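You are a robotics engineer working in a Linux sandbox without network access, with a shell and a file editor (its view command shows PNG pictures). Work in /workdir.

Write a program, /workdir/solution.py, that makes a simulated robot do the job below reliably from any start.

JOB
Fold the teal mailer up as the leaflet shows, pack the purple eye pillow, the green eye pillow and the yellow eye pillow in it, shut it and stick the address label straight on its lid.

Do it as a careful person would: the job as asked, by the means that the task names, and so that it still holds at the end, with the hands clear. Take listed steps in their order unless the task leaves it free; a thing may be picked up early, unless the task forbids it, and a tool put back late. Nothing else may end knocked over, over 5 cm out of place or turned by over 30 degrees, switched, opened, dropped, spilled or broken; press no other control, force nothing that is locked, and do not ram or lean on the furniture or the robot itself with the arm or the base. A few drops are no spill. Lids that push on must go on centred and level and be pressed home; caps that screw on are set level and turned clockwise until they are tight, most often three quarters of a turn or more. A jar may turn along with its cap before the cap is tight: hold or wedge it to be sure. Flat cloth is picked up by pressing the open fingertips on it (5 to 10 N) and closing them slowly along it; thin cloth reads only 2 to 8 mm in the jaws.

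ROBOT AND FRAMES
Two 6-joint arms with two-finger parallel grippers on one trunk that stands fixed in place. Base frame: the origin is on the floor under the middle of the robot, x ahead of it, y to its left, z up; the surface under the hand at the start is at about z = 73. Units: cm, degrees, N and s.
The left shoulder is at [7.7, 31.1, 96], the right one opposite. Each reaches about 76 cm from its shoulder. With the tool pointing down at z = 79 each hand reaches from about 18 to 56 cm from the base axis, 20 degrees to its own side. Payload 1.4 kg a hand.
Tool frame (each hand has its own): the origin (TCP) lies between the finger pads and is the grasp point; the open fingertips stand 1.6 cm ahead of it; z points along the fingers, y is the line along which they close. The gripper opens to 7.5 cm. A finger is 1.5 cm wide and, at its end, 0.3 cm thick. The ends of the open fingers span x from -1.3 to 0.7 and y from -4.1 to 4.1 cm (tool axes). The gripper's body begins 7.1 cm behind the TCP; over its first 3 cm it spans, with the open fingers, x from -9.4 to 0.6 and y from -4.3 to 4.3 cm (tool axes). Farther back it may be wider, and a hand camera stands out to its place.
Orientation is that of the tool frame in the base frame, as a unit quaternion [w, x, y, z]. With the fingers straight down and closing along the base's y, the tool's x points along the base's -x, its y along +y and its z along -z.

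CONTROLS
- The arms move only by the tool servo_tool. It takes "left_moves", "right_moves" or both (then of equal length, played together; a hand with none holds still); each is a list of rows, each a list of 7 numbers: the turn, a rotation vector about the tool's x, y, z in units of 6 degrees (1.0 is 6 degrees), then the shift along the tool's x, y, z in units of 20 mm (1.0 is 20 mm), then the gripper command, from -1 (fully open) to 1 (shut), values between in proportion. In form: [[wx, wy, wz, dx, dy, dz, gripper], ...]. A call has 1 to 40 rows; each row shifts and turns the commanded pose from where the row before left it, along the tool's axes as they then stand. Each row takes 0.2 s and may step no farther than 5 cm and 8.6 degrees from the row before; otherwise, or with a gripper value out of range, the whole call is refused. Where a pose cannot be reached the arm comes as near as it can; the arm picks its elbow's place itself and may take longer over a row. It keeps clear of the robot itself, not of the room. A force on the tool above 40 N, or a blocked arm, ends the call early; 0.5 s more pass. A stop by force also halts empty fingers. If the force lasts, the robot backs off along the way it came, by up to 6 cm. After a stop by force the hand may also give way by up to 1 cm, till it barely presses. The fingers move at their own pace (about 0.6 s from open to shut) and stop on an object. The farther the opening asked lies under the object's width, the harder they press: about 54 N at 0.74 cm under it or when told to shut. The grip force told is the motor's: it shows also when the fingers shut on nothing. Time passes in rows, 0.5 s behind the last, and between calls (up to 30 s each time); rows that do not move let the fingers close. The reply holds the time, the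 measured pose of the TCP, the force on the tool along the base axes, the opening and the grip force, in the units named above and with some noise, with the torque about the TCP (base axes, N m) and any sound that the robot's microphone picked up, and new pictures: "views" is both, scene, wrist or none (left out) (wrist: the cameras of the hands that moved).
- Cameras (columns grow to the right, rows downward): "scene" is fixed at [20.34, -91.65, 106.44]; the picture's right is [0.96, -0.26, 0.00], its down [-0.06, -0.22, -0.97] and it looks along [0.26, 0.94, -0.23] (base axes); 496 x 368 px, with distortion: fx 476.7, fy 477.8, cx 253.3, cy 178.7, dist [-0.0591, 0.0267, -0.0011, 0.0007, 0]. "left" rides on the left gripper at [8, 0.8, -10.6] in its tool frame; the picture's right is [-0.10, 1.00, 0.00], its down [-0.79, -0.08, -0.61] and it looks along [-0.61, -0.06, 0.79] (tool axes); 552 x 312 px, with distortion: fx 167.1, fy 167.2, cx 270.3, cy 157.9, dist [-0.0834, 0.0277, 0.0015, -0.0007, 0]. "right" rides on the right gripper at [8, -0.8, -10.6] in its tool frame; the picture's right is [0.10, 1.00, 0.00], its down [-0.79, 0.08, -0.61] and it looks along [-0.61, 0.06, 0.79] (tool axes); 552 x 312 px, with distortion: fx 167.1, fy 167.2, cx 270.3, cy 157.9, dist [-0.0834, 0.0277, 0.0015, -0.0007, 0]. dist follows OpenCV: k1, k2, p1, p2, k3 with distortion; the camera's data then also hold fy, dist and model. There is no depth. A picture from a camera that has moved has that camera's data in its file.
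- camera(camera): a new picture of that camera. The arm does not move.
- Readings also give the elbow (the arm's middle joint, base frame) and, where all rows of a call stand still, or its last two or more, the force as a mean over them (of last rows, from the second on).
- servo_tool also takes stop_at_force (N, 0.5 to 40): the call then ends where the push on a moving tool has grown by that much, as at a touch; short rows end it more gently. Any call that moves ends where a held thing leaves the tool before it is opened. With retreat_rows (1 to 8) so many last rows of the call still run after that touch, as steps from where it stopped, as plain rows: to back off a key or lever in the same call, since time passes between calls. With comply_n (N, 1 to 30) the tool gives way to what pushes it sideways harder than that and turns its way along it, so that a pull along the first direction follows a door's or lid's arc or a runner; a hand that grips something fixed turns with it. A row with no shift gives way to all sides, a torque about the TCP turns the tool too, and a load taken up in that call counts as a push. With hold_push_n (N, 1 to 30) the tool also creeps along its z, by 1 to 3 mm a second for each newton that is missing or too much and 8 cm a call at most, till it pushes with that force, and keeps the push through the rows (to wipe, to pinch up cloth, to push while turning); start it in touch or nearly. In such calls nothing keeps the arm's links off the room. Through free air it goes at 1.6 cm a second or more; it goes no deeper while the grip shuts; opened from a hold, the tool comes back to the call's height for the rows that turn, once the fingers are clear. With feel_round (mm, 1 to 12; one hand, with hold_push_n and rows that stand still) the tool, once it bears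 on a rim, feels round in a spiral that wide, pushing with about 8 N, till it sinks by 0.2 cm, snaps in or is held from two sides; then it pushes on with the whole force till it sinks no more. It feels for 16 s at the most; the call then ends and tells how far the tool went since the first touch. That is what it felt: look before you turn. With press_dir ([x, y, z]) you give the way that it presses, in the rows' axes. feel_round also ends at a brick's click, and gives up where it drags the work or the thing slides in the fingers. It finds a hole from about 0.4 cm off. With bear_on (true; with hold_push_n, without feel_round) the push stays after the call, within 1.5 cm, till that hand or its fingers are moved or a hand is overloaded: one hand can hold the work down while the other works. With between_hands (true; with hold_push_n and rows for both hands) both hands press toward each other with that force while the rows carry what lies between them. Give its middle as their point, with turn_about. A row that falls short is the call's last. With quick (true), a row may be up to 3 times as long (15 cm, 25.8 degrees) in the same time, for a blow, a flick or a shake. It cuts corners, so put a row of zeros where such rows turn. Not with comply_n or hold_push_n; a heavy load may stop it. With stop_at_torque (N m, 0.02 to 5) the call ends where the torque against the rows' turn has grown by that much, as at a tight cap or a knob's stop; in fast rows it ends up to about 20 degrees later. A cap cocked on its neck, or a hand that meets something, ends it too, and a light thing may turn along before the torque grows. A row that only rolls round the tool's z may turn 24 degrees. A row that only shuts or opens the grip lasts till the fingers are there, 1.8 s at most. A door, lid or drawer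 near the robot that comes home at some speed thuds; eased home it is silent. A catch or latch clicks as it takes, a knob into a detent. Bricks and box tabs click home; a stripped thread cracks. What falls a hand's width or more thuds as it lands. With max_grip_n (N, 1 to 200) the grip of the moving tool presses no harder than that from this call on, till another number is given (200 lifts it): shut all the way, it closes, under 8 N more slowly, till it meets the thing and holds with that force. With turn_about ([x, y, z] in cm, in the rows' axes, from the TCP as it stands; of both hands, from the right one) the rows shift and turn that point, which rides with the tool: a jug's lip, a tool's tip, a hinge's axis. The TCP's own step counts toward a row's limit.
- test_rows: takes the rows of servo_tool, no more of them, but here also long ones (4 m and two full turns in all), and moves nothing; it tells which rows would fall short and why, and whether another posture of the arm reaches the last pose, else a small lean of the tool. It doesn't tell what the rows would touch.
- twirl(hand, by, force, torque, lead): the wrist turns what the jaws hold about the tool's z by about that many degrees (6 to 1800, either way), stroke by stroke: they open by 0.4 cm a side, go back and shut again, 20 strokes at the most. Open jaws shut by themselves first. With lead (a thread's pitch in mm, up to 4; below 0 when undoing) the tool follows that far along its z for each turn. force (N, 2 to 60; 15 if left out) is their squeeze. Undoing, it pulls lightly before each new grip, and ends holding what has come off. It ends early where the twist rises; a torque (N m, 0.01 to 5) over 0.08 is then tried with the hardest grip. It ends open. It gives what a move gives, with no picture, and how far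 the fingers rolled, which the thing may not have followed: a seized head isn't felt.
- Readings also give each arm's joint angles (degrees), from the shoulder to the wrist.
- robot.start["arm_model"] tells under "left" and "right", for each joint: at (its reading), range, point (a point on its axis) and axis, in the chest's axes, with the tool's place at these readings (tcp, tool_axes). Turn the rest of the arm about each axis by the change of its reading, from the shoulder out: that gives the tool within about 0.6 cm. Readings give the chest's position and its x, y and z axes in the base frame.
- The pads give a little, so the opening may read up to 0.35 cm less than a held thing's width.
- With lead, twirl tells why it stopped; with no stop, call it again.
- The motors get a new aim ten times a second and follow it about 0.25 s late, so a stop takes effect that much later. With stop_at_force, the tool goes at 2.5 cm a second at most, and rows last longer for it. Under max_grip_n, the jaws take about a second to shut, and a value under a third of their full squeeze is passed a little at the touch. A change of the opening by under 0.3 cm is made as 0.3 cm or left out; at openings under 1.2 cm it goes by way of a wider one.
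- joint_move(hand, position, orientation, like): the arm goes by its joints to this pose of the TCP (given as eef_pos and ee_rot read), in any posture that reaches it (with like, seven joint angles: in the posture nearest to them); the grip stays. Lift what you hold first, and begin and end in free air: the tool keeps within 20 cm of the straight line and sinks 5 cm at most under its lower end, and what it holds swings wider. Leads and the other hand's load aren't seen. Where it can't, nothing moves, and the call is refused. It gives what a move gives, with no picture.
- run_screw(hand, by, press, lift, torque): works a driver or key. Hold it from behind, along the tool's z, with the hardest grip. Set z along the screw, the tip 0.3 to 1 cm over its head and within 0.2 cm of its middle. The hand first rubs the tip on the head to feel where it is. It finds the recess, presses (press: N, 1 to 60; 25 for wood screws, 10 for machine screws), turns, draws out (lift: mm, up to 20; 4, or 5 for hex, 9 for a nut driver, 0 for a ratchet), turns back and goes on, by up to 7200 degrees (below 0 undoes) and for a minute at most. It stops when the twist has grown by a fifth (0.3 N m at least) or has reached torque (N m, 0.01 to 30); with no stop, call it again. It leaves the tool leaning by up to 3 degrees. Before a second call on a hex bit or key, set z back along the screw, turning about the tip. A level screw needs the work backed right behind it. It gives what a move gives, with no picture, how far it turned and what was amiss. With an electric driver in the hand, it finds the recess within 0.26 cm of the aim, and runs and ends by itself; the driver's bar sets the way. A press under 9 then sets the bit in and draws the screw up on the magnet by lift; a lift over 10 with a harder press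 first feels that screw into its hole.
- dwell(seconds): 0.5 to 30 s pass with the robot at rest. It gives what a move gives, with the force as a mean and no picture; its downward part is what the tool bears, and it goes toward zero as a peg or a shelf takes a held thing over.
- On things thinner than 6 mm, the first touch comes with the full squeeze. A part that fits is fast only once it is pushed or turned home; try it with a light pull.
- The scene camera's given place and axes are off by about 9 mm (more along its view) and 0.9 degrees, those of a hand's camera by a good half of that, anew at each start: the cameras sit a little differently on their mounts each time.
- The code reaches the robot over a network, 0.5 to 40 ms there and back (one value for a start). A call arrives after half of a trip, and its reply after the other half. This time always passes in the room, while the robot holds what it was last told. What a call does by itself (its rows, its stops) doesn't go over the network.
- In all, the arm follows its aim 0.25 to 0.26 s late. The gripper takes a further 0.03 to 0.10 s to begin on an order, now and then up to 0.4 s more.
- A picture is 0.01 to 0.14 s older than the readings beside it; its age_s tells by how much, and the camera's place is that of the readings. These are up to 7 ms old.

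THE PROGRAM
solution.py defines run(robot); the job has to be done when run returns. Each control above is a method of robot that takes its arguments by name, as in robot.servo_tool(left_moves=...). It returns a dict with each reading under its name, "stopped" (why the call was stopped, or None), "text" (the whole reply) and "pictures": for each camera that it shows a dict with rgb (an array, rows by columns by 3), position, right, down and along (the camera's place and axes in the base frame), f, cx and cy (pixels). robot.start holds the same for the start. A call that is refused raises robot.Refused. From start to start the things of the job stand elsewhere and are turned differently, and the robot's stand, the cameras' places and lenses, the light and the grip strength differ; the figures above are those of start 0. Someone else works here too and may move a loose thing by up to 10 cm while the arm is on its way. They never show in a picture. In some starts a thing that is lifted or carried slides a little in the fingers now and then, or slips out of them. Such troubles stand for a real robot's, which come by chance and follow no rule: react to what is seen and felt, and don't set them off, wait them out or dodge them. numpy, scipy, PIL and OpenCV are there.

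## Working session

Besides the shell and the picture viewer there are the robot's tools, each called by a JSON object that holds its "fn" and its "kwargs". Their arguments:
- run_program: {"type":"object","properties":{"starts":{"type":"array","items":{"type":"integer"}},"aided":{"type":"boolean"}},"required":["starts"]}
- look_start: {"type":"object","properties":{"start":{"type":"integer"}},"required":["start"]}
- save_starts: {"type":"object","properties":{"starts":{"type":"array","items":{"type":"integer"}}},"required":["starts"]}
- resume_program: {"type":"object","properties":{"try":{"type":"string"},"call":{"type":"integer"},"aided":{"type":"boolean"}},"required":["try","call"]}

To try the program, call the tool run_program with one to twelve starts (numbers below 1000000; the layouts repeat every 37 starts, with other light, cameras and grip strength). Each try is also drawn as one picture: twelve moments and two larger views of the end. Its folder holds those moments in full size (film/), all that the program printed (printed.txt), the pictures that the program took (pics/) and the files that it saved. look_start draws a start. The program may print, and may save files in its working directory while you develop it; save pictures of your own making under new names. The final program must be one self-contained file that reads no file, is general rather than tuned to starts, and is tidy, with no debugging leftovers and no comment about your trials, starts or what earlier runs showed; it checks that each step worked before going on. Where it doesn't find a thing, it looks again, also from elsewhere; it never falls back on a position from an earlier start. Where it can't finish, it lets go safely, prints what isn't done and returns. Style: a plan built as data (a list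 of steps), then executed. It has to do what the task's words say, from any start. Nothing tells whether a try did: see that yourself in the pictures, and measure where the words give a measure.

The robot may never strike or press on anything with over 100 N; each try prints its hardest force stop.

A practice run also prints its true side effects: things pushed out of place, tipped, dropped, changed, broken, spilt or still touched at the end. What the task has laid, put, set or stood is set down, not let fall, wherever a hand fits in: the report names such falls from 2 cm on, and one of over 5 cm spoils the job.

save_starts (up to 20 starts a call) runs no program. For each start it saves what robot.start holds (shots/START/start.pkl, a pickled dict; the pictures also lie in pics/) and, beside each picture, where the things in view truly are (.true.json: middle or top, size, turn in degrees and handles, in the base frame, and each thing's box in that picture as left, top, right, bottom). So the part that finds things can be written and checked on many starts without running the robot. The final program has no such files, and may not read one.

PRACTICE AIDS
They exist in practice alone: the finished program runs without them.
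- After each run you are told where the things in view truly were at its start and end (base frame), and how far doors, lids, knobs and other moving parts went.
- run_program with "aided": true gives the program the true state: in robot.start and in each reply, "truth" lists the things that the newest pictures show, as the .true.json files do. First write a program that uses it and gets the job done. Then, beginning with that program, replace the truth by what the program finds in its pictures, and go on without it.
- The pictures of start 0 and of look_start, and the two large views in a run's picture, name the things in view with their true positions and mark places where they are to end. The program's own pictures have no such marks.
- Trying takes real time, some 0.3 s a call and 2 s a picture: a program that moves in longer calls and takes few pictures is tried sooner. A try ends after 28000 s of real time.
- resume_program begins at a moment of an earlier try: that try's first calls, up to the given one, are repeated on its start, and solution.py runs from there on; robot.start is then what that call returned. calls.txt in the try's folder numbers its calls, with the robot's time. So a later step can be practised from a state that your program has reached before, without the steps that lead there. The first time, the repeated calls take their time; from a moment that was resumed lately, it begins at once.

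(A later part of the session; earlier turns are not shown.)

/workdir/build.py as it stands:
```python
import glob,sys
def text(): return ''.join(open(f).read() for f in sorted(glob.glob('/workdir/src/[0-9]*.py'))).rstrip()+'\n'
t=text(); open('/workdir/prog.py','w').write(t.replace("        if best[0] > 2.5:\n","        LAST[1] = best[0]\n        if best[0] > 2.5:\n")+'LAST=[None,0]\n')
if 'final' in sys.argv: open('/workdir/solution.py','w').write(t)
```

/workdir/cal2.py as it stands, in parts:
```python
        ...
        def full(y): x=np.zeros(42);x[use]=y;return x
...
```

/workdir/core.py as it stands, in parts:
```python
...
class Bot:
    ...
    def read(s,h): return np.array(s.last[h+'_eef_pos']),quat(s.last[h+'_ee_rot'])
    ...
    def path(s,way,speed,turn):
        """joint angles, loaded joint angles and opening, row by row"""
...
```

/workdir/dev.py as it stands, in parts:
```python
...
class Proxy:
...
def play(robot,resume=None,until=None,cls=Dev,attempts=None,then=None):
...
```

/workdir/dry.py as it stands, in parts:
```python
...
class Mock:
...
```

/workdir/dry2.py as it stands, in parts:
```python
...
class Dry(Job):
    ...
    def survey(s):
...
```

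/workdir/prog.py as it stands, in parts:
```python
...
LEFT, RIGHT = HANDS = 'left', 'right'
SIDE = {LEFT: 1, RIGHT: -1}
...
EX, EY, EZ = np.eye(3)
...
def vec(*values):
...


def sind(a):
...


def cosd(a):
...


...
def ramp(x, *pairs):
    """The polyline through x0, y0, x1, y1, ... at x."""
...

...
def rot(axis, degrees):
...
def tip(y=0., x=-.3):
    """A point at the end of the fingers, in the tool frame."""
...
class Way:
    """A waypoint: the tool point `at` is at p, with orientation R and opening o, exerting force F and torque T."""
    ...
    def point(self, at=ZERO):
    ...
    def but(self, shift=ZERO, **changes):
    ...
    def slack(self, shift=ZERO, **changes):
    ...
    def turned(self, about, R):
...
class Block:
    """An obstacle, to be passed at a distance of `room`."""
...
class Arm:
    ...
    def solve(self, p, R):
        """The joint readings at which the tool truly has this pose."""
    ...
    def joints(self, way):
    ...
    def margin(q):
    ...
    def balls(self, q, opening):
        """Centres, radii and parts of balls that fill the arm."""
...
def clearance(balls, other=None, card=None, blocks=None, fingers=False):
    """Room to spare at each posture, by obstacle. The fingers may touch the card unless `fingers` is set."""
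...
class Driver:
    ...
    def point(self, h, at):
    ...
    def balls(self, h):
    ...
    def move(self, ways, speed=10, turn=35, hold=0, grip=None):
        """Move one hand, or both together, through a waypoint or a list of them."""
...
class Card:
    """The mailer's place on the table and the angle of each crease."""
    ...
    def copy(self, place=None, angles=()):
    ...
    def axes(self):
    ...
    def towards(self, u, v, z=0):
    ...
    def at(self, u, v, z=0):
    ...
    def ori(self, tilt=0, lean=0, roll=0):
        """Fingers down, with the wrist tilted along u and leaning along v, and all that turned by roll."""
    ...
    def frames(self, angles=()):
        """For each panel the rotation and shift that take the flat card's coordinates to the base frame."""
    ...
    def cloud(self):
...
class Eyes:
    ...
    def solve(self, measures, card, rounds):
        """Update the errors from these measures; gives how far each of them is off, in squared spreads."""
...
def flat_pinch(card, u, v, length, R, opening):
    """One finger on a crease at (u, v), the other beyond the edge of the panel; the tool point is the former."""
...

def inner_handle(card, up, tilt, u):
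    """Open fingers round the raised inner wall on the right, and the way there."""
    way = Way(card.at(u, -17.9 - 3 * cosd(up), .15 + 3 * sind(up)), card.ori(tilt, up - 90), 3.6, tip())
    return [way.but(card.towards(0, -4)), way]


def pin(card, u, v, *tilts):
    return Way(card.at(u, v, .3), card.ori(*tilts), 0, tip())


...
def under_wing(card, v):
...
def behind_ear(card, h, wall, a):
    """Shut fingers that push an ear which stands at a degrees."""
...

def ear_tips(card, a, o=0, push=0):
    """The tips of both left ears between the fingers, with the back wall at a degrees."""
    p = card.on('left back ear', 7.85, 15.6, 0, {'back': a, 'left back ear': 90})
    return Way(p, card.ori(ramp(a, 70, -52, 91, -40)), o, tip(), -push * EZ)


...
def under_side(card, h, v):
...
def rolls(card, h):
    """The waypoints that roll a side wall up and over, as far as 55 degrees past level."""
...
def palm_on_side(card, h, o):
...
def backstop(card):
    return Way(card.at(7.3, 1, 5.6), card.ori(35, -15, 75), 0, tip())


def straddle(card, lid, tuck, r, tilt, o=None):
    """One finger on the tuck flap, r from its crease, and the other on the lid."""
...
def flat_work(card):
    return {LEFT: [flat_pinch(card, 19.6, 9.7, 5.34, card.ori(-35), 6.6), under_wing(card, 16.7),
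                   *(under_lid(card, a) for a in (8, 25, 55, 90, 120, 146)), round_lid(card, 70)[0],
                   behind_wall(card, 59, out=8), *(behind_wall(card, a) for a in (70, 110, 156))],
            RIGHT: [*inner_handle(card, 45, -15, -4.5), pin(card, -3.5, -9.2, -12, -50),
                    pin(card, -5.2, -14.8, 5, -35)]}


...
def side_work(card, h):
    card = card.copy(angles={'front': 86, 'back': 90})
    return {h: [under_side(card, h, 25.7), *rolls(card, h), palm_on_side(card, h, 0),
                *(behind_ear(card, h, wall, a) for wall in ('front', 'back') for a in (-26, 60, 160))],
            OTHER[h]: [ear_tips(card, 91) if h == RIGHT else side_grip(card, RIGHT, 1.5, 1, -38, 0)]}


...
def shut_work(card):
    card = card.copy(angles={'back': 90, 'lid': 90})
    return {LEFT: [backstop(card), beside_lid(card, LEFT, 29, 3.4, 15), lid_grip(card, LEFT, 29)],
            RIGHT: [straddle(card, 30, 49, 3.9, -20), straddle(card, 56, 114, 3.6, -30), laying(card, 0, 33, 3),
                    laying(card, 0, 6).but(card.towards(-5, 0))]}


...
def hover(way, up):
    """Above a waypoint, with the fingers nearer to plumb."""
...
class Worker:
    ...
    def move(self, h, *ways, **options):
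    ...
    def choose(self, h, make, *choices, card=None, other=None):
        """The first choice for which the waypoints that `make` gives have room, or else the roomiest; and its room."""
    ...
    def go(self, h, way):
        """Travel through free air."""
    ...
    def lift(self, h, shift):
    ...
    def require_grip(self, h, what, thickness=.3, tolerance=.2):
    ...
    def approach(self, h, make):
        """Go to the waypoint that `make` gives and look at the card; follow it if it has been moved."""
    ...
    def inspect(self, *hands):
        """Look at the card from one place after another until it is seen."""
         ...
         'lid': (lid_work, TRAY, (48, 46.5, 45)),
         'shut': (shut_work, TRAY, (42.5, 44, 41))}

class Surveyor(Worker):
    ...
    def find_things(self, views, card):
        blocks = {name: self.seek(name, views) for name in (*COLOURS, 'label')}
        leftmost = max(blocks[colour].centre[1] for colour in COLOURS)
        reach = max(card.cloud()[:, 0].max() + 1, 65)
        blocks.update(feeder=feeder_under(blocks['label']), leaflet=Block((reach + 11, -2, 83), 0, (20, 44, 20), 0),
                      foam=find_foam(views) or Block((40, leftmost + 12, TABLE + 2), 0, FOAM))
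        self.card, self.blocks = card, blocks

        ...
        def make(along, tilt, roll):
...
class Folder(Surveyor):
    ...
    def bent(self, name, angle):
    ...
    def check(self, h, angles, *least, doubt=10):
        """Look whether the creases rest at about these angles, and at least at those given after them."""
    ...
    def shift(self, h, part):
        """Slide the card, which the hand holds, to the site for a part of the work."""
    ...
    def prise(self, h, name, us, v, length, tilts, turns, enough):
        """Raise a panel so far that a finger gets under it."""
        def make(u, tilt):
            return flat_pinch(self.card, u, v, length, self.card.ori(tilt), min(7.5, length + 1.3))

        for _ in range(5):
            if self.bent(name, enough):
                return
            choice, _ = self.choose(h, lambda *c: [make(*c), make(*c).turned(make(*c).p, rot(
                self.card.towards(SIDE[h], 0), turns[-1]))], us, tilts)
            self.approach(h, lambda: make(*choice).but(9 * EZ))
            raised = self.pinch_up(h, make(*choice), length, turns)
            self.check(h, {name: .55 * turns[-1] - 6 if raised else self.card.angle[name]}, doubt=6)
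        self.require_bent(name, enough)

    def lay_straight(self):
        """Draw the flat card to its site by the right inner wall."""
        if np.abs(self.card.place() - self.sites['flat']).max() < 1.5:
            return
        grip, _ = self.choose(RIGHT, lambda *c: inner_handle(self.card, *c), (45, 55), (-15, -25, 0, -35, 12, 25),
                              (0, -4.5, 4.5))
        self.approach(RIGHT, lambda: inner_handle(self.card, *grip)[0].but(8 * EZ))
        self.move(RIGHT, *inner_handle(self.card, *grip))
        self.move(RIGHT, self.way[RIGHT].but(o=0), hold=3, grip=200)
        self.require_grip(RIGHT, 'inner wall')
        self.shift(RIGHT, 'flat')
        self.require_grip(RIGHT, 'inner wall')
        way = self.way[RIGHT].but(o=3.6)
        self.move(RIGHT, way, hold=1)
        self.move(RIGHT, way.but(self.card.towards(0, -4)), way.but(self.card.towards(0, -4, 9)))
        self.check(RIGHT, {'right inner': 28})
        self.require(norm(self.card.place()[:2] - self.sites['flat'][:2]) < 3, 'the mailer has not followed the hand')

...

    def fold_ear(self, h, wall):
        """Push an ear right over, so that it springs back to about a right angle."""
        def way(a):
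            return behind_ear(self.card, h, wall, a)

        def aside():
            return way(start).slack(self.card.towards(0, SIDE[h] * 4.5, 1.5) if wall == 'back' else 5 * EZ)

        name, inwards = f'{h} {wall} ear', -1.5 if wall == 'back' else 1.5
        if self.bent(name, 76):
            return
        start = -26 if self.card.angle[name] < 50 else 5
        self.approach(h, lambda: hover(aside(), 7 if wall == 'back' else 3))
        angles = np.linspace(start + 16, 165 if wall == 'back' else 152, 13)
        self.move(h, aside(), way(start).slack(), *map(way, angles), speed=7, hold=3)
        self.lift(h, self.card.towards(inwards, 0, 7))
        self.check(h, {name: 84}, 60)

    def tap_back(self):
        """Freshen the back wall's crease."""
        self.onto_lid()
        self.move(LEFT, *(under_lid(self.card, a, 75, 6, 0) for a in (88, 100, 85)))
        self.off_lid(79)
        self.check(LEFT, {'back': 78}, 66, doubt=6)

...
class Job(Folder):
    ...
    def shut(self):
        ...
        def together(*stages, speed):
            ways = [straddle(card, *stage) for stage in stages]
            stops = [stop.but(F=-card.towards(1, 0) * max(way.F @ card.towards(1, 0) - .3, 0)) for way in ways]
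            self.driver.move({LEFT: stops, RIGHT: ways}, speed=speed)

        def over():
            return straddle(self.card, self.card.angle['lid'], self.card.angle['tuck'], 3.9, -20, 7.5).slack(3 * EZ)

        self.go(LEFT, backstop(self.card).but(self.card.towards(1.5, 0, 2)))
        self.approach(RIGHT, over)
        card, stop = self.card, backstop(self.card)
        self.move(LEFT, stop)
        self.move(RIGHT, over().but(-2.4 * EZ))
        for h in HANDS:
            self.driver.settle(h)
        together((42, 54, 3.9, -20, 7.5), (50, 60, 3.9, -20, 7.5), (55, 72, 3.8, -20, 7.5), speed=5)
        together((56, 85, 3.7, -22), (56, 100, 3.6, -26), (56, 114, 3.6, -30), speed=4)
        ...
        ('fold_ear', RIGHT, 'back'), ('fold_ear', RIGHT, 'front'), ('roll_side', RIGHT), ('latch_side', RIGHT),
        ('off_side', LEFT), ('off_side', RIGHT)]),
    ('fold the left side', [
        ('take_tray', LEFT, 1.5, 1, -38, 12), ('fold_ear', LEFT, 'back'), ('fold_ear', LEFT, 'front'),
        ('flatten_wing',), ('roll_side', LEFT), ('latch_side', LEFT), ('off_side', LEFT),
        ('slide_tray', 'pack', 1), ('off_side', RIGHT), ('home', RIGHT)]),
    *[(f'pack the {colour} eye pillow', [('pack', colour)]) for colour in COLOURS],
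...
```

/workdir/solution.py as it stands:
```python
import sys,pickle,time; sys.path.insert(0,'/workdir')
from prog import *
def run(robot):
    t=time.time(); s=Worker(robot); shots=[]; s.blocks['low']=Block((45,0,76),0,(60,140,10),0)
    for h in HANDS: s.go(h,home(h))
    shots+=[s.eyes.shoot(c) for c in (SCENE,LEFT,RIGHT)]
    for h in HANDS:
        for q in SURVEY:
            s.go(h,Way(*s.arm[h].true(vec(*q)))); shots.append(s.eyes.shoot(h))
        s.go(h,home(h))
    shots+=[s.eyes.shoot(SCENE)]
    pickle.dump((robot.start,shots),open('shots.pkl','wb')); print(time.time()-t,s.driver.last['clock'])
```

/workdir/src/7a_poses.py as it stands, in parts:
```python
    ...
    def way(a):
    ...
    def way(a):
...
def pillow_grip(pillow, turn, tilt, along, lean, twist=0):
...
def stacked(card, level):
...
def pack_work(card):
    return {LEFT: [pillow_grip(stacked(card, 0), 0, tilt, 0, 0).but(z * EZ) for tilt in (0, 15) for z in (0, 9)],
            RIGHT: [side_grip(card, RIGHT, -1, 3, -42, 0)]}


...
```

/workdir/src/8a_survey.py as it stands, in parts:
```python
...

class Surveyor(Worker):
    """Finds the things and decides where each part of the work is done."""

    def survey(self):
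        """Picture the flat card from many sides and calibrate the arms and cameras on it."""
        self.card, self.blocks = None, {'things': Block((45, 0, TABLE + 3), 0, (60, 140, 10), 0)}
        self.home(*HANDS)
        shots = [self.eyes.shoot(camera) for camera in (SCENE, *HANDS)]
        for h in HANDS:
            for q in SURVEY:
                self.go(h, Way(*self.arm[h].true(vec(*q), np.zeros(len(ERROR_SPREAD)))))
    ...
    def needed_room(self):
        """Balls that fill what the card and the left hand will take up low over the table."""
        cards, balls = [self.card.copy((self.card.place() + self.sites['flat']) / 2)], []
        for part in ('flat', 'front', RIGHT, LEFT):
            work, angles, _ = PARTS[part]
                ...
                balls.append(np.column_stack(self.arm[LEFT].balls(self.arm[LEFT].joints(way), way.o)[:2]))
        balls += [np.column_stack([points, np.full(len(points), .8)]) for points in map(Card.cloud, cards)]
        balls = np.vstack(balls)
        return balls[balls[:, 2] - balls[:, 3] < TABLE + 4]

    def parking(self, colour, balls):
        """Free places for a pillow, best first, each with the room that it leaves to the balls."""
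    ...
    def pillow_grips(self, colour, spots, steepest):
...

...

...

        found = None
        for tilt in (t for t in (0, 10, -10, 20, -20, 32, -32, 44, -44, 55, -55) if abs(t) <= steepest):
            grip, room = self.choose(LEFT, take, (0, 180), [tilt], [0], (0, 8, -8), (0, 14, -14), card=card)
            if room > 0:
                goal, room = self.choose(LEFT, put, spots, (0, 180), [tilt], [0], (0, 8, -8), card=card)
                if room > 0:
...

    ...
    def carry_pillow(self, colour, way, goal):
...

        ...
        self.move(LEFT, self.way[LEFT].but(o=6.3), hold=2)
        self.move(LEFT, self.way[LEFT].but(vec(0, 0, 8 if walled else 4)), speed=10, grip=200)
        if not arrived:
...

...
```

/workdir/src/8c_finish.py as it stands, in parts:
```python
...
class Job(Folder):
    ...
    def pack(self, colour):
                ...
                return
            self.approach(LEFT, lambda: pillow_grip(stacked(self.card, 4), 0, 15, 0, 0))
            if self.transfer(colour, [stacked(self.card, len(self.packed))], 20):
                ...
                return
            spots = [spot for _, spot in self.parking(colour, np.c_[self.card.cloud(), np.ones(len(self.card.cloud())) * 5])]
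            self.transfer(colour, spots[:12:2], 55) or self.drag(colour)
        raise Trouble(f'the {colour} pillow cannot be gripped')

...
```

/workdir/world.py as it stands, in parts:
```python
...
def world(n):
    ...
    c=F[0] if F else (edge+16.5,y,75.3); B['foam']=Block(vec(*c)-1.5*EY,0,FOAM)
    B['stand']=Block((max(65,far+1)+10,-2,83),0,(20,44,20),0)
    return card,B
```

```bash
cd /workdir && python3 - <<'EOF'
p='src/8a_survey.py'; s=open(p).read()
s=s.replace("goal, room = self.choose(LEFT, put, spots, (0, 180), [tilt], [0], (0, 8, -8), card=card)","goal, room = self.choose(LEFT, put, spots, (180, 0), [tilt], [0], (0, -8, 8, -12, 12), card=card)")
s=s.replace("(0, 10, -10, 20, -20, 32, -32, 44, -44, 55, -55)","(0, -10, 10, -20, 20, -32, 32, -44, 44, -55, 55)")
s=s.replace("self.move(LEFT, self.way[LEFT].but(vec(0, 0, 8 if walled else 4)), speed=10, grip=200)","self.move(LEFT, self.way[LEFT].but(self.way[LEFT].R[:, 2] * (-8 if walled else -4)), grip=200)")
open(p,'w').write(s)
p='src/8c_finish.py'; s=open(p).read()
s=s.replace("self.approach(LEFT, lambda: pillow_grip(stacked(self.card, 4), 0, 15, 0, 0))","self.inspect(LEFT)")
s=s.replace('''            spots = [spot for _, spot in self.parking(colour, np.c_[self.card.cloud(), np.ones(len(self.card.cloud())) * 5])]
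''','''            spots = [spot for _, spot in self.parking(colour, balls_round(self.card.cloud(), 6))]
''')
open(p,'w').write(s)
p='src/8a_survey.py'; s=open(p).read()
s=s.replace("balls += [np.column_stack([points, np.full(len(points), .8)]) for points in map(Card.cloud, cards)]\n        balls = np.vstack(balls)","balls = np.vstack(balls + [balls_round(card.cloud(), .8) for card in cards])")
s=s.replace('''

class Surveyor''','''

def balls_round(points, radius):
    return np.c_[points, np.full(len(points), radius)]


class Surveyor''')
open(p,'w').write(s)
p='src/7a_poses.py'; s=open(p).read()
s=s.replace("pillow_grip(stacked(card, 0), 0, tilt, 0, 0).but(z * EZ) for tilt in (0, 15)","pillow_grip(stacked(card, 0), 180, tilt, 0, -12).but(z * EZ) for tilt in (0, -20)")
open(p,'w').write(s)
EOF
python3 build.py; export OMP_NUM_THREADS=1; (python3 dry2.py $(seq 0 2 36) > /tmp/d0.txt &  python3 dry2.py $(seq 1 2 35) > /tmp/d1.txt; wait); cat /tmp/d0.txt /tmp/d1.txt | cut -c1-420
```

```text
  TROUBLE shut the left hand cannot reach
0 534s 264c 90p 14cpu [45 27]>[42 30]90 | off_side r r arm -1.4; shut l turn -9.2
  TROUBLE shut the left hand cannot reach
2 551s 272c 90p 13cpu [41 22]>[41 34]90 [56 19]>[50 36]90 | fold_ear r b r feeder -0.6; fold_ear r b r turn -2.2; shut l turn -9.3
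  TROUBLE shut the left hand cannot reach
4 543s 264c 90p 12cpu [44 32]>[42 34]90 | lay_straight r label -0.5; lay_straight r feeder -1.8; lay_straight r shelf -1.6; fold_ear r b r feeder -1.2; shut l turn -9.4
  TROUBLE shut the left hand cannot reach
6 543s 265c 90p 13cpu [60 18]>[53 32]90 | fold_ear r b r label -0.8; fold_ear r b r feeder -1.4; fold_ear r b r turn -0.2; pack g l turn -18.8; shut l turn -9.4
8 594s 289c 96p 14cpu [52 29]>[48 44]90 drag[22 42] | lay_straight r card-stand -0.1; prise l l l card-stand -0.1; raise_back r card-stand -0.1; raise_back l card-stand -0.1; fold_ear r b r label -0.4; fold_ear r b r feeder -1.2; shut l turn -17.8; take_label r label -0.7
  TROUBLE shut the left hand cannot reach
10 552s 272c 90p 13cpu [32 34]>[35 42]90 [47 35]>[44 42]90 | fold_ear r b r feeder -0.9; shut l turn -9.2
  TROUBLE shut the left hand cannot reach
12 574s 283c 90p 13cpu [32 20]>[37 32]0 [50 23]>[48 28]90 drag[65 18] [56 21]>[54 42]90 | off_side r r arm -1.4; shut l turn -9.3
  TROUBLE shut the left hand cannot reach
14 545s 265c 92p 12cpu [69 22]>[35 26]90 | fold_ear r b r turn -2.0; shut l turn -9.3
16 592s 293c 94p 14cpu [39 28]>[37 38]0 [54 24]>[48 32]90 | lay_straight r label -2.0; lay_straight r feeder -2.6; lay_straight r turn -11.6; lay_straight r card-stand -0.1; prise l l l card-stand -0.1; raise_back r card-stand -0.1; raise_back l card-stand -0.1; fold_ear r b r turn -2.0; shut l turn -17.9; take_label r label -0.7
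  TROUBLE shut the left hand cannot reach
18 572s 280c 90p 14cpu [32 33]>[35 42]90 [44 34]>[44 38]90 [63 30]>[53 36]90 | lay_straight r shelf -0.5; shut l turn -9.3
20 607s 297c 96p 14cpu [35 36]>[37 40]0 [44 21]>[48 42]90 drag[22 36] | lay_straight r label -1.7; lay_straight r feeder -3.7; lay_straight r card-stand -0.1; prise l l l card-stand -0.1; raise_back r card-stand -0.1; raise_back l card-stand -0.1; fold_ear r b r feeder -0.6; shut l turn -17.9; take_label r label -0.7
22 576s 285c 94p 12cpu [49 16]>[50 42]0 | lay_straight r card-stand -0.1; prise l l l card-stand -0.1; raise_back r card-stand -0.1; raise_back l card-stand -0.1; fold_ear r b r feeder -0.1; fold_ear r b r turn -2.2; shut l turn -17.8; take_label r label -0.7
  TROUBLE shut the left hand cannot reach
24 537s 264c 90p 11cpu [50 23]>[42 36]90 | fold_ear r b r feeder -1.4; fold_ear r b r turn -0.3; shut l turn -9.3
  TROUBLE shut the left hand cannot reach
26 570s 282c 92p 14cpu [33 18]>[37 26]0 [46 15]>[50 28]0 [62 10]>[35 26]90 | raise_front l turn -3.8; fold_ear r b r turn -0.8; slide_tray p r arm -4.0; off_side r r arm -6.6; home r r arm -2.6; shut l turn -9.4
  TROUBLE shut the left hand cannot reach
28 533s 264c 90p 10cpu [56 15]>[54 28]90 | fold_ear r b r feeder -0.3; off_side r r arm -1.4; shut l turn -9.2
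  TROUBLE shut the left hand cannot reach
30 547s 272c 90p 12cpu [28 32]>[37 44]0 [41 34]>[50 42]0 | fold_ear r b r feeder -0.8; shut l turn -9.2
32 569s 277c 94p 11cpu  | fold_ear r b r feeder -1.2; shut l turn -18.0; take_label r label -0.7; lay_label l arm -2.2
  TROUBLE shut the left hand cannot reach
34 537s 264c 90p 10cpu [62 26]>[54 32]90 | fold_ear r b r feeder -0.1; fold_ear r b r turn -2.1; shut l turn -9.4
  TROUBLE shut the left hand cannot reach
36 567s 280c 90p 11cpu [27 29]>[48 38]0 [39 28]>[35 34]90 [55 23]>[56 46]0 | shut l turn -9.3
  TROUBLE shut the left hand cannot reach
1 560s 274c 92p 13cpu [28 29]>[35 44]90 [66 41]>[35 26]90 | lay_straight r label -1.2; lay_straight r feeder -0.6; fold_ear r b r feeder -1.0; shut l turn -9.6
  TROUBLE shut the left hand cannot reach
3 544s 272c 90p 12cpu [26 18]>[50 32]0 [56 21]>[56 40]0 | lay_straight r label -1.7; lay_straight r feeder -2.2; fold_ear r b r feeder -1.2; off_side r r arm -1.4; shut l turn -9.5
  TROUBLE shut the left hand cannot reach
5 540s 264c 90p 12cpu [60 21]>[52 40]90 | lay_straight r label -1.3; fold_ear r b r feeder -1.2; shut l turn -9.3
  TROUBLE shut the left hand cannot reach
7 539s 264c 90p 12cpu [41 33]>[41 42]90 | fold_ear r b r feeder -1.2; shut l turn -9.4
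  TROUBLE shut the left hand cannot reach
9 571s 285c 92p 13cpu [31 27]>[37 36]0 [47 26]>[48 32]90 [63 20]>[58 30]0 drag[48 32] | lay_straight r feeder -0.9; fold_ear r b r turn -1.9; shut l turn -9.6
  TROUBLE shut the left hand cannot reach
11 556s 272c 90p 12cpu [39 34]>[38 46]90 [53 38]>[47 44]90 | shut l turn -9.4
  TROUBLE shut the left hand cannot reach
13 569s 280c 90p 12cpu [28 24]>[37 36]0 [44 24]>[48 32]90 [57 20]>[54 46]90 | clear_pillows l card-yellow -0.1; fold_ear r b r turn -2.2; shut l turn -9.4
  TROUBLE shut the left hand cannot reach
15 551s 272c 90p 14cpu [37 35]>[37 38]0 [51 31]>[53 34]90 | fold_ear r b r feeder -1.2; shut l turn -9.0
17 613s 301c 94p 14cpu [23 20]>[50 36]0 [34 23]>[58 24]0 [46 11]>[37 28]0 | lay_straight r card-stand -0.1; lay_straight r label -1.6; lay_straight r feeder -0.5; prise l l l card-stand -0.1; raise_back r card-stand -0.1; raise_back l card-stand -0.1; raise_front l turn -0.5; slide_tray p r arm -3.8; off_side r r arm -5.0; home r r arm -2.0; shut l turn -17.9; take_label r label -0.7
  TROUBLE shut the left hand cannot reach
19 548s 272c 90p 12cpu [37 23]>[37 40]0 [52 21]>[56 38]90 | fold_ear r b r feeder 0; shut l turn -9.1
  TROUBLE shut the left hand cannot reach
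21 534s 260c 92p 12cpu drag[65 21] | fold_ear r b r label -0.6; fold_ear r b r feeder -1.0; shut l turn -9.4
23 582s 285c 94p 14cpu [65 11]>[50 24]90 | prise l l l turn -11.7; raise_front l turn -3.8; fold_ear r b r label -0.4; fold_ear r b r turn -0.9; slide_tray p r arm -4.0; off_side r r arm -6.6; home r r arm -2.6; shut l turn -17.9; take_label r label -0.7
  TROUBLE shut the left hand cannot reach
25 546s 272c 90p 12cpu [27 22]>[37 32]0 [38 18]>[50 34]0 | fold_ear r b r feeder -0.7; off_side r r arm -1.4; shut l turn -9.2
  TROUBLE shut the left hand cannot reach
27 526s 256c 90p 12cpu  | fold_ear r b r feeder -1.1; shut l turn -9.3
  TROUBLE shut the left hand cannot reach
29 536s 264c 90p 10cpu [42 24]>[42 32]90 | lay_straight r shelf -1.2; fold_ear r b r feeder -0.2; fold_ear r b r turn -2.0; off_side r r arm -1.4; shut l turn -9.3
31 564s 277c 94p 11cpu  | fold_ear r b r feeder -0.1; fold_ear r b r turn -0.1; shut l turn -17.9; take_label r label -0.7; lay_label l arm -1.9
  TROUBLE shut the left hand cannot reach
33 526s 256c 90p 11cpu  | fold_ear r b r feeder -1.2; shut l turn -9.4
  TROUBLE shut the left hand cannot reach
35 521s 256c 90p 10cpu  | fold_ear r b r turn -0.3; shut l turn -9.3
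```

```bash
cd /workdir && export OMP_NUM_THREADS=1 && cat > t9.py <<'EOF'
from dry2 import *
s=Dry(Proxy(Mock(30))); s.survey(); s.blocks={}
for place in ((42.5,1,0),(43,1,7),(44,2,8),(41,1,0),(41,4,0),(42.5,4,0),(42.5,-2,0)):
    c=Card(*place).copy(angles=TRAY); print(place)
    for h,ws in shut_work(c).items():
        if h==LEFT: ws=ws+[backstop(c).but(c.towards(1.5,0,2))]
        for i,w in enumerate(ws):
            q=s.arm[h].solve(w.point(),w.R); r=clearance(s.arm[h].balls(q,2)); 
            if Arm.margin(q)<8 or r['shelf']<1: print('   ',h,i,q.round(),round(Arm.margin(q)),round(r['shelf'],1))
EOF
python3 t9.py
```

```text
(42.5, 1, 0)
    left 0 [17. 88. 14. 92. 54. 92.] -8 29.2
    left 3 [17. 86. 14. 94. 55. 92.] -8 29.2
    right 3 [ 71.  41. 127. -27. 151. -43.] 27 -0.6
(43, 1, 7)
    left 3 [15. 86. 14. 91. 53. 99.] -8 30.9
    right 3 [ 68.  40. 136. -46. 144. -56.] 34 -0.5
(44, 2, 8)
    left 3 [14. 86. 14. 91. 54. 98.] -8 31.2
    right 3 [ 67.  41. 134. -47. 143. -58.] 35 -0.1
(41, 1, 0)
    left 0 [18. 80. 30. 83. 54. 93.] 5 28.7
    left 3 [17. 86. 14. 94. 54. 92.] -8 29.1
    right 3 [ 73.  41. 127. -23. 152. -39.] 26 -1.2
(41, 4, 0)
    left 0 [14. 77. 37. 82. 55. 89.] 6 28.7
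    left 1 [ -10.   33.  115.   41.   13. -129.] -11 17.5
    left 3 [14. 86. 14. 96. 55. 89.] -8 29.6
    right 3 [ 74.  44. 119. -16. 153. -37.] 25 -1.2
(42.5, 4, 0)
    left 0 [14. 88. 14. 94. 55. 89.] -8 29.7
    left 1 [  -9.   35.  112.   41.   13. -128.] -10 18.8
    left 3 [14. 86. 14. 96. 55. 88.] -8 29.7
    right 3 [ 72.  44. 118. -20. 152. -41.] 26 -0.6
(42.5, -2, 0)
    left 0 [20. 88. 14. 90. 54. 96.] -8 28.6
    left 3 [20. 86. 14. 92. 54. 95.] -8 28.6
    right 3 [ 69.  39. 134. -35. 150. -46.] 28 -0.6
```

```bash
cd /workdir && export OMP_NUM_THREADS=1 && cat > t9.py <<'EOF'
from dry2 import *
s=Dry(Proxy(Mock(30))); s.survey(); s.blocks={}
c=Card(44,1,0).copy(angles={**TRAY,'lid':27,'tuck':49,'left wing':100,'right wing':100}); out=[]
lid=c.frames()['lid']; tree=cKDTree(lid[1]+GRIDS['lid']@lid[0].T)
others=[straddle(c,27,49,3.9,-20,7.5).but(3*EZ),straddle(c,50,60,3.9,-20,7.5),straddle(c,56,114,3.6,-30),straddle(c,70,108,3.5,-26)]
OB=[s.arm[RIGHT].balls(s.arm[RIGHT].joints(w),w.o) for w in others]
for tilt,lean,roll,v in itertools.product((25,35,45,55),(-20,-15,-8,0),(75,90,105),(0,2)):
    w=Way(c.at(7.3,v,5.6),c.ori(tilt,lean,roll),0,tip()); q=s.arm[LEFT].solve(w.point(),w.R); B=s.arm[LEFT].balls(q,0)
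    a=min(clearance(B,o)['arm'] for o in OB); k=clearance(B,None,tree)['card']; ul=np.degrees(np.arctan2(-w.R[0,2],-w.R[2,2]))
    out.append((min(Arm.margin(q)/4-1,a,k),tilt,lean,roll,v,'margin',round(Arm.margin(q)),'arm',round(a,1),'card',round(k,1),'ulean',round(ul),q.round()))
for o in sorted(out,key=lambda o:-o[0])[:14]: print(*o[1:])
EOF
python3 t9.py
```

```text
35 -20 90 2 margin 10 arm 4.9 card 0.6 ulean 20 [ 15.  76.  38.  75.  51. 108.]
25 -15 90 2 margin 9 arm 3.4 card 0.6 ulean 15 [ 18.  74.  38.  75.  62. 109.]
25 0 75 0 margin 22 arm 0.5 card 0.3 ulean 7 [20. 68. 48. 62. 65. 96.]
35 0 75 2 margin 27 arm 0.9 card 0.2 ulean 10 [16. 68. 52. 59. 55. 91.]
25 0 75 2 margin 24 arm 0.2 card 0.3 ulean 7 [18. 66. 51. 61. 65. 94.]
55 0 75 2 margin 25 arm 5.3 card 0.2 ulean 20 [12. 77. 47. 61. 35. 84.]
45 -20 90 2 margin 10 arm 5.9 card 0.1 ulean 20 [ 13.  72.  52.  63.  42. 108.]
25 -15 90 0 margin 6 arm 3.3 card 0.1 ulean 15 [ 20.  77.  32.  77.  62. 112.]
35 0 75 0 margin 25 arm 0.4 card 0.1 ulean 10 [18. 70. 50. 59. 55. 93.]
35 -15 90 2 margin 9 arm 3.7 card 0.1 ulean 15 [ 15.  69.  51.  63.  52. 109.]
45 0 75 2 margin 29 arm 2.8 card 0.0 ulean 15 [13. 72. 51. 59. 45. 88.]
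55 -20 90 2 margin 8 arm 6.8 card -0.1 ulean 20 [ 12.  71.  61.  51.  33. 110.]
25 -8 90 2 margin 8 arm 1.8 card -0.2 ulean 8 [ 18.  63.  57.  59.  64. 110.]
45 -15 90 2 margin 9 arm 4.8 card -0.2 ulean 15 [ 13.  68.  61.  53.  43. 109.]
```

```bash
cd /workdir && python3 - <<'EOF'
def sub(p,*pairs):
    s=open(p).read()
    for a,b in zip(pairs[::2],pairs[1::2]):
        assert a in s,(p,a); s=s.replace(a,b)
    open(p,'w').write(s)
open('ed.py','w').write('''def sub(p,*pairs):
    import glob
    p=glob.glob('/workdir/src/'+p+'*')[0] if '.' not in p else p; s=open(p).read()
    for a,b in zip(pairs[::2],pairs[1::2]):
        assert a in s,(p,a); s=s.replace(a,b)
    open(p,'w').write(s)
def between(p,a,b,new):
    import glob
    p=glob.glob('/workdir/src/'+p+'*')[0] if '.' not in p else p; s=open(p).read(); i=s.index(a); j=s.index(b,i+1) if b else len(s); open(p,'w').write(s[:i]+new+s[j:])
''')
from ed import *
sub('7a','return Way(card.at(7.3, 1, 5.6), card.ori(35, -15, 75), 0, tip())','return Way(card.at(7.3, 2, 5.6), card.ori(47, 0, 75), 0, tip())',
 "[backstop(card), beside_lid","[backstop(card).but(card.towards(1.5, 0, 1)), beside_lid",
 "*inner_handle(card, 45, -15, -4.5), pin(","*inner_handle(card, 58, -15, -4.5), pin(",
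 "return {LEFT: [flat_pinch(card, 19.6, 9.7, 5.34, card.ori(-35), 6.6), under_wing(card, 16.7),",
 "pinch = flat_pinch(card, 19.6, 9.7, 5.34, card.ori(-35), 6.6)\n    return {LEFT: [pinch, rolled(card, pinch, 38), under_wing(card, 16.7),",
 "    return {h: [under_side(card, h, 25.7), *rolls(card, h), palm_on_side(card, h, 0),",
 "    return {h: [under_side(card, h, 25.7), *rolls(card, h), palm_on_side(card, h, 0), beside_ear(card, h, 'back', -26),",
 "def ear_tips(",'''def beside_ear(card, h, wall, a):
    """From where the fingers get behind an ear."""
    return behind_ear(card, h, wall, a).slack(card.towards(0, 3 * SIDE[h], 2.5) if wall == 'back' else 5 * EZ)


def ear_tips(''')
between('7a','def inner_handle','def pin(','''def rolled(card, way, a):
    """A flat pinch, rolled about its crease so that the panel rises."""
    return way.turned(way.p, rot(card.towards(np.sign((way.p - card.centre) @ card.axes()[:, 1]), 0), a))


def inner_handle(card, up, tilt, u):
    """Open fingers before and round the raised inner wall on the right, and shut ones that hold it `up` degrees."""
    grip = Way(card.at(u, -17.9 - 3 * cosd(up), .15 + 3 * sind(up)), card.ori(tilt, up - 90), 0, tip())
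    o = ramp(up, 45, 3.8, 70, 6)
    around = grip.but(o=o, at=tip(o / 2 - 1.5))
    return [around.but(4.5 * card.towards(0, -cosd(up), sind(up))), around, grip]


''')
between('8b','        grip, _ = self.choose(RIGHT, lambda *c: inner_handle','        self.check(RIGHT, {\'right inner\'','''        there = self.card.copy(self.sites['flat'])
        grip, _ = self.choose(RIGHT, lambda *c: inner_handle(self.card, *c) + inner_handle(there, *c), (45, 58, 70),
                              (-15, -25, 0, -35, 12, 25), (0, -4.5, 4.5))
        self.approach(RIGHT, lambda: inner_handle(self.card, *grip)[0].but(6 * EZ))
        self.move(RIGHT, *inner_handle(self.card, *grip), hold=3, grip=200)
        self.require_grip(RIGHT, 'inner wall')
        self.shift(RIGHT, 'flat')
        self.require_grip(RIGHT, 'inner wall')
        before, around, _ = inner_handle(self.card, *grip)
        self.move(RIGHT, around, hold=1)
        self.move(RIGHT, before, before.but(6 * EZ))
''')
between('8b','            choice, _ = self.choose(h, lambda *c: [make','            self.approach(h, lambda: make(*choice)','''            choice, _ = self.choose(h, lambda *c: [rolled(self.card, make(*c), a) for a in (0, turns[-1])], us, tilts)
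''')
between('8b','    def fold_ear(','    def tap_back','''    def fold_ear(self, h, wall):
        """Push an ear right over, so that it springs back to about a right angle."""
        name, back = f'{h} {wall} ear', wall == 'back'
        if self.bent(name, 76):
            return
        start = -26 if self.card.angle[name] < 50 else 5
        self.approach(h, lambda: hover(beside_ear(self.card, h, wall, start), 6 if back else 3))
        ways = [behind_ear(self.card, h, wall, a) for a in (start, *np.linspace(start + 16, 165 if back else 152, 13))]
        self.move(h, beside_ear(self.card, h, wall, start), *ways, speed=7, hold=3)
        self.lift(h, self.card.towards(-1.5 if back else 1.5, 0, 7))
        self.check(h, {name: 84}, 60)

''')
sub('8c',"self.go(LEFT, backstop(self.card).but(self.card.towards(1.5, 0, 2)))","self.go(LEFT, backstop(self.card).but(self.card.towards(1.5, 0, 1)))")
sub('9_',"('off_side', LEFT), ('off_side', RIGHT)]),","('off_side', LEFT), ('home', LEFT), ('off_side', RIGHT)]),",
 "('latch_side', LEFT), ('off_side', LEFT),\n","('latch_side', LEFT), ('off_side', LEFT), ('home', LEFT),\n")
sub('8a',"Block((reach + 11, -2, 83)","Block((reach + 10.3, -2, 83)","(42.5, 44, 41))}","(43.5, 45, 42))}")
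EOF
sed -i 's/max(65,far+1)+10,/max(65,far+1)+10.3,/' world.py
python3 build.py; export OMP_NUM_THREADS=1; cat > dryall.sh <<'EOF'
export OMP_NUM_THREADS=1; cd /workdir
(python3 dry2.py $(seq 0 2 36) > /tmp/d0.txt &  python3 dry2.py $(seq 1 2 35) > /tmp/d1.txt; wait); cat /tmp/d0.txt /tmp/d1.txt | sed 's/take_label r label -0.7//; s/[0-9]*s [0-9]*c [0-9]*p [0-9]*cpu//' | grep -v '| *$' | cut -c1-300
EOF
sh dryall.sh
```

```text
4  [44 32]>[44 36]0 drag[35 36] | ; lay_label l arm -2.2
6  [60 18]>[53 32]90 | pack g l turn -18.8; 
14  [69 22]>[35 26]90 | ; lay_label l arm -1.9
16  [25 26]>[48 40]90 [39 28]>[37 38]0 [54 24]>[58 38]0 drag[48 40] | lay_straight r turn -3.9; 
18  [32 33]>[35 42]90 [44 34]>[44 38]90 [63 30]>[53 36]90 | ; lay_label l arm -1.9
20  [35 36]>[37 42]0 [44 21]>[48 46]90 drag[22 36] | lay_straight r shoulder -0.5; lay_straight r label -1.0; lay_straight r feeder -0.9; 
24  [33 31]>[37 36]0 [50 23]>[48 36]90 | ; lay_label l arm -1.9
26  [33 18]>[37 26]0 [62 10]>[35 26]90 | lay_straight r card-green -0.2; lay_straight r card-yellow -0.2; prise l l l card-green -0.2; prise l l l card-yellow -0.2; raise_back r card-green -0.4; raise_back r card-yellow -0.2; raise_back l card-green -0.4; raise_back l card-yellow -0.2; raise_back l 
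28  [33 27]>[56 32]90 [56 15]>[35 30]90 | ; lay_label l arm -1.9
32   | ; lay_label l arm -2.2
34  [32 30]>[54 34]90 [62 26]>[35 32]90 | ; lay_label l arm -2.2
36  [27 29]>[48 38]0 [39 28]>[35 34]90 [55 23]>[56 46]0 | ; lay_label l arm -2.2
1  [28 29]>[35 42]90 [66 41]>[35 26]90 | ; lay_label l arm -1.9
3  [26 18]>[50 32]0 [40 31]>[37 32]0 [56 21]>[56 40]0 | ; lay_label l arm -1.9
9  [31 27]>[37 36]0 [47 26]>[48 32]90 [63 20]>[58 30]0 drag[48 32] | ; lay_label l arm -2.2
11  [39 34]>[38 46]90 [53 38]>[47 40]90 | ; lay_label l arm -2.2
13  [28 24]>[37 36]0 [44 24]>[48 32]90 [57 20]>[54 46]90 | clear_pillows l card-yellow -0.1; take_label r turn -4.3; ; lay_label l arm -2.2
15   | hold_ears l arm -1.8; 
17  [23 20]>[48 32]90 [34 23]>[58 30]0 [46 11]>[37 28]0 drag[48 32] | raise_front l turn -0.5; 
19  [37 23]>[37 40]0 [52 21]>[56 38]90 | ; lay_label l arm -1.9
23  [63 25]>[50 28]0 [65 11]>[37 22]0 | lay_straight r card-yellow -0.2; prise l l l card-yellow -0.2; raise_back r card-yellow -0.8; raise_back l card-yellow -0.8; raise_front l turn -3.8; 
31   | ; lay_label l arm -1.9
35  [44 32]>[37 32]0 | ; lay_label l arm -2.2
```

```bash
cd /workdir && cat > solution.py <<'EOF'
import sys; sys.path.insert(0,'/workdir')
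from dev import *
def run(robot): play(robot,attempts=2)
EOF
```

```text
(no output)
```

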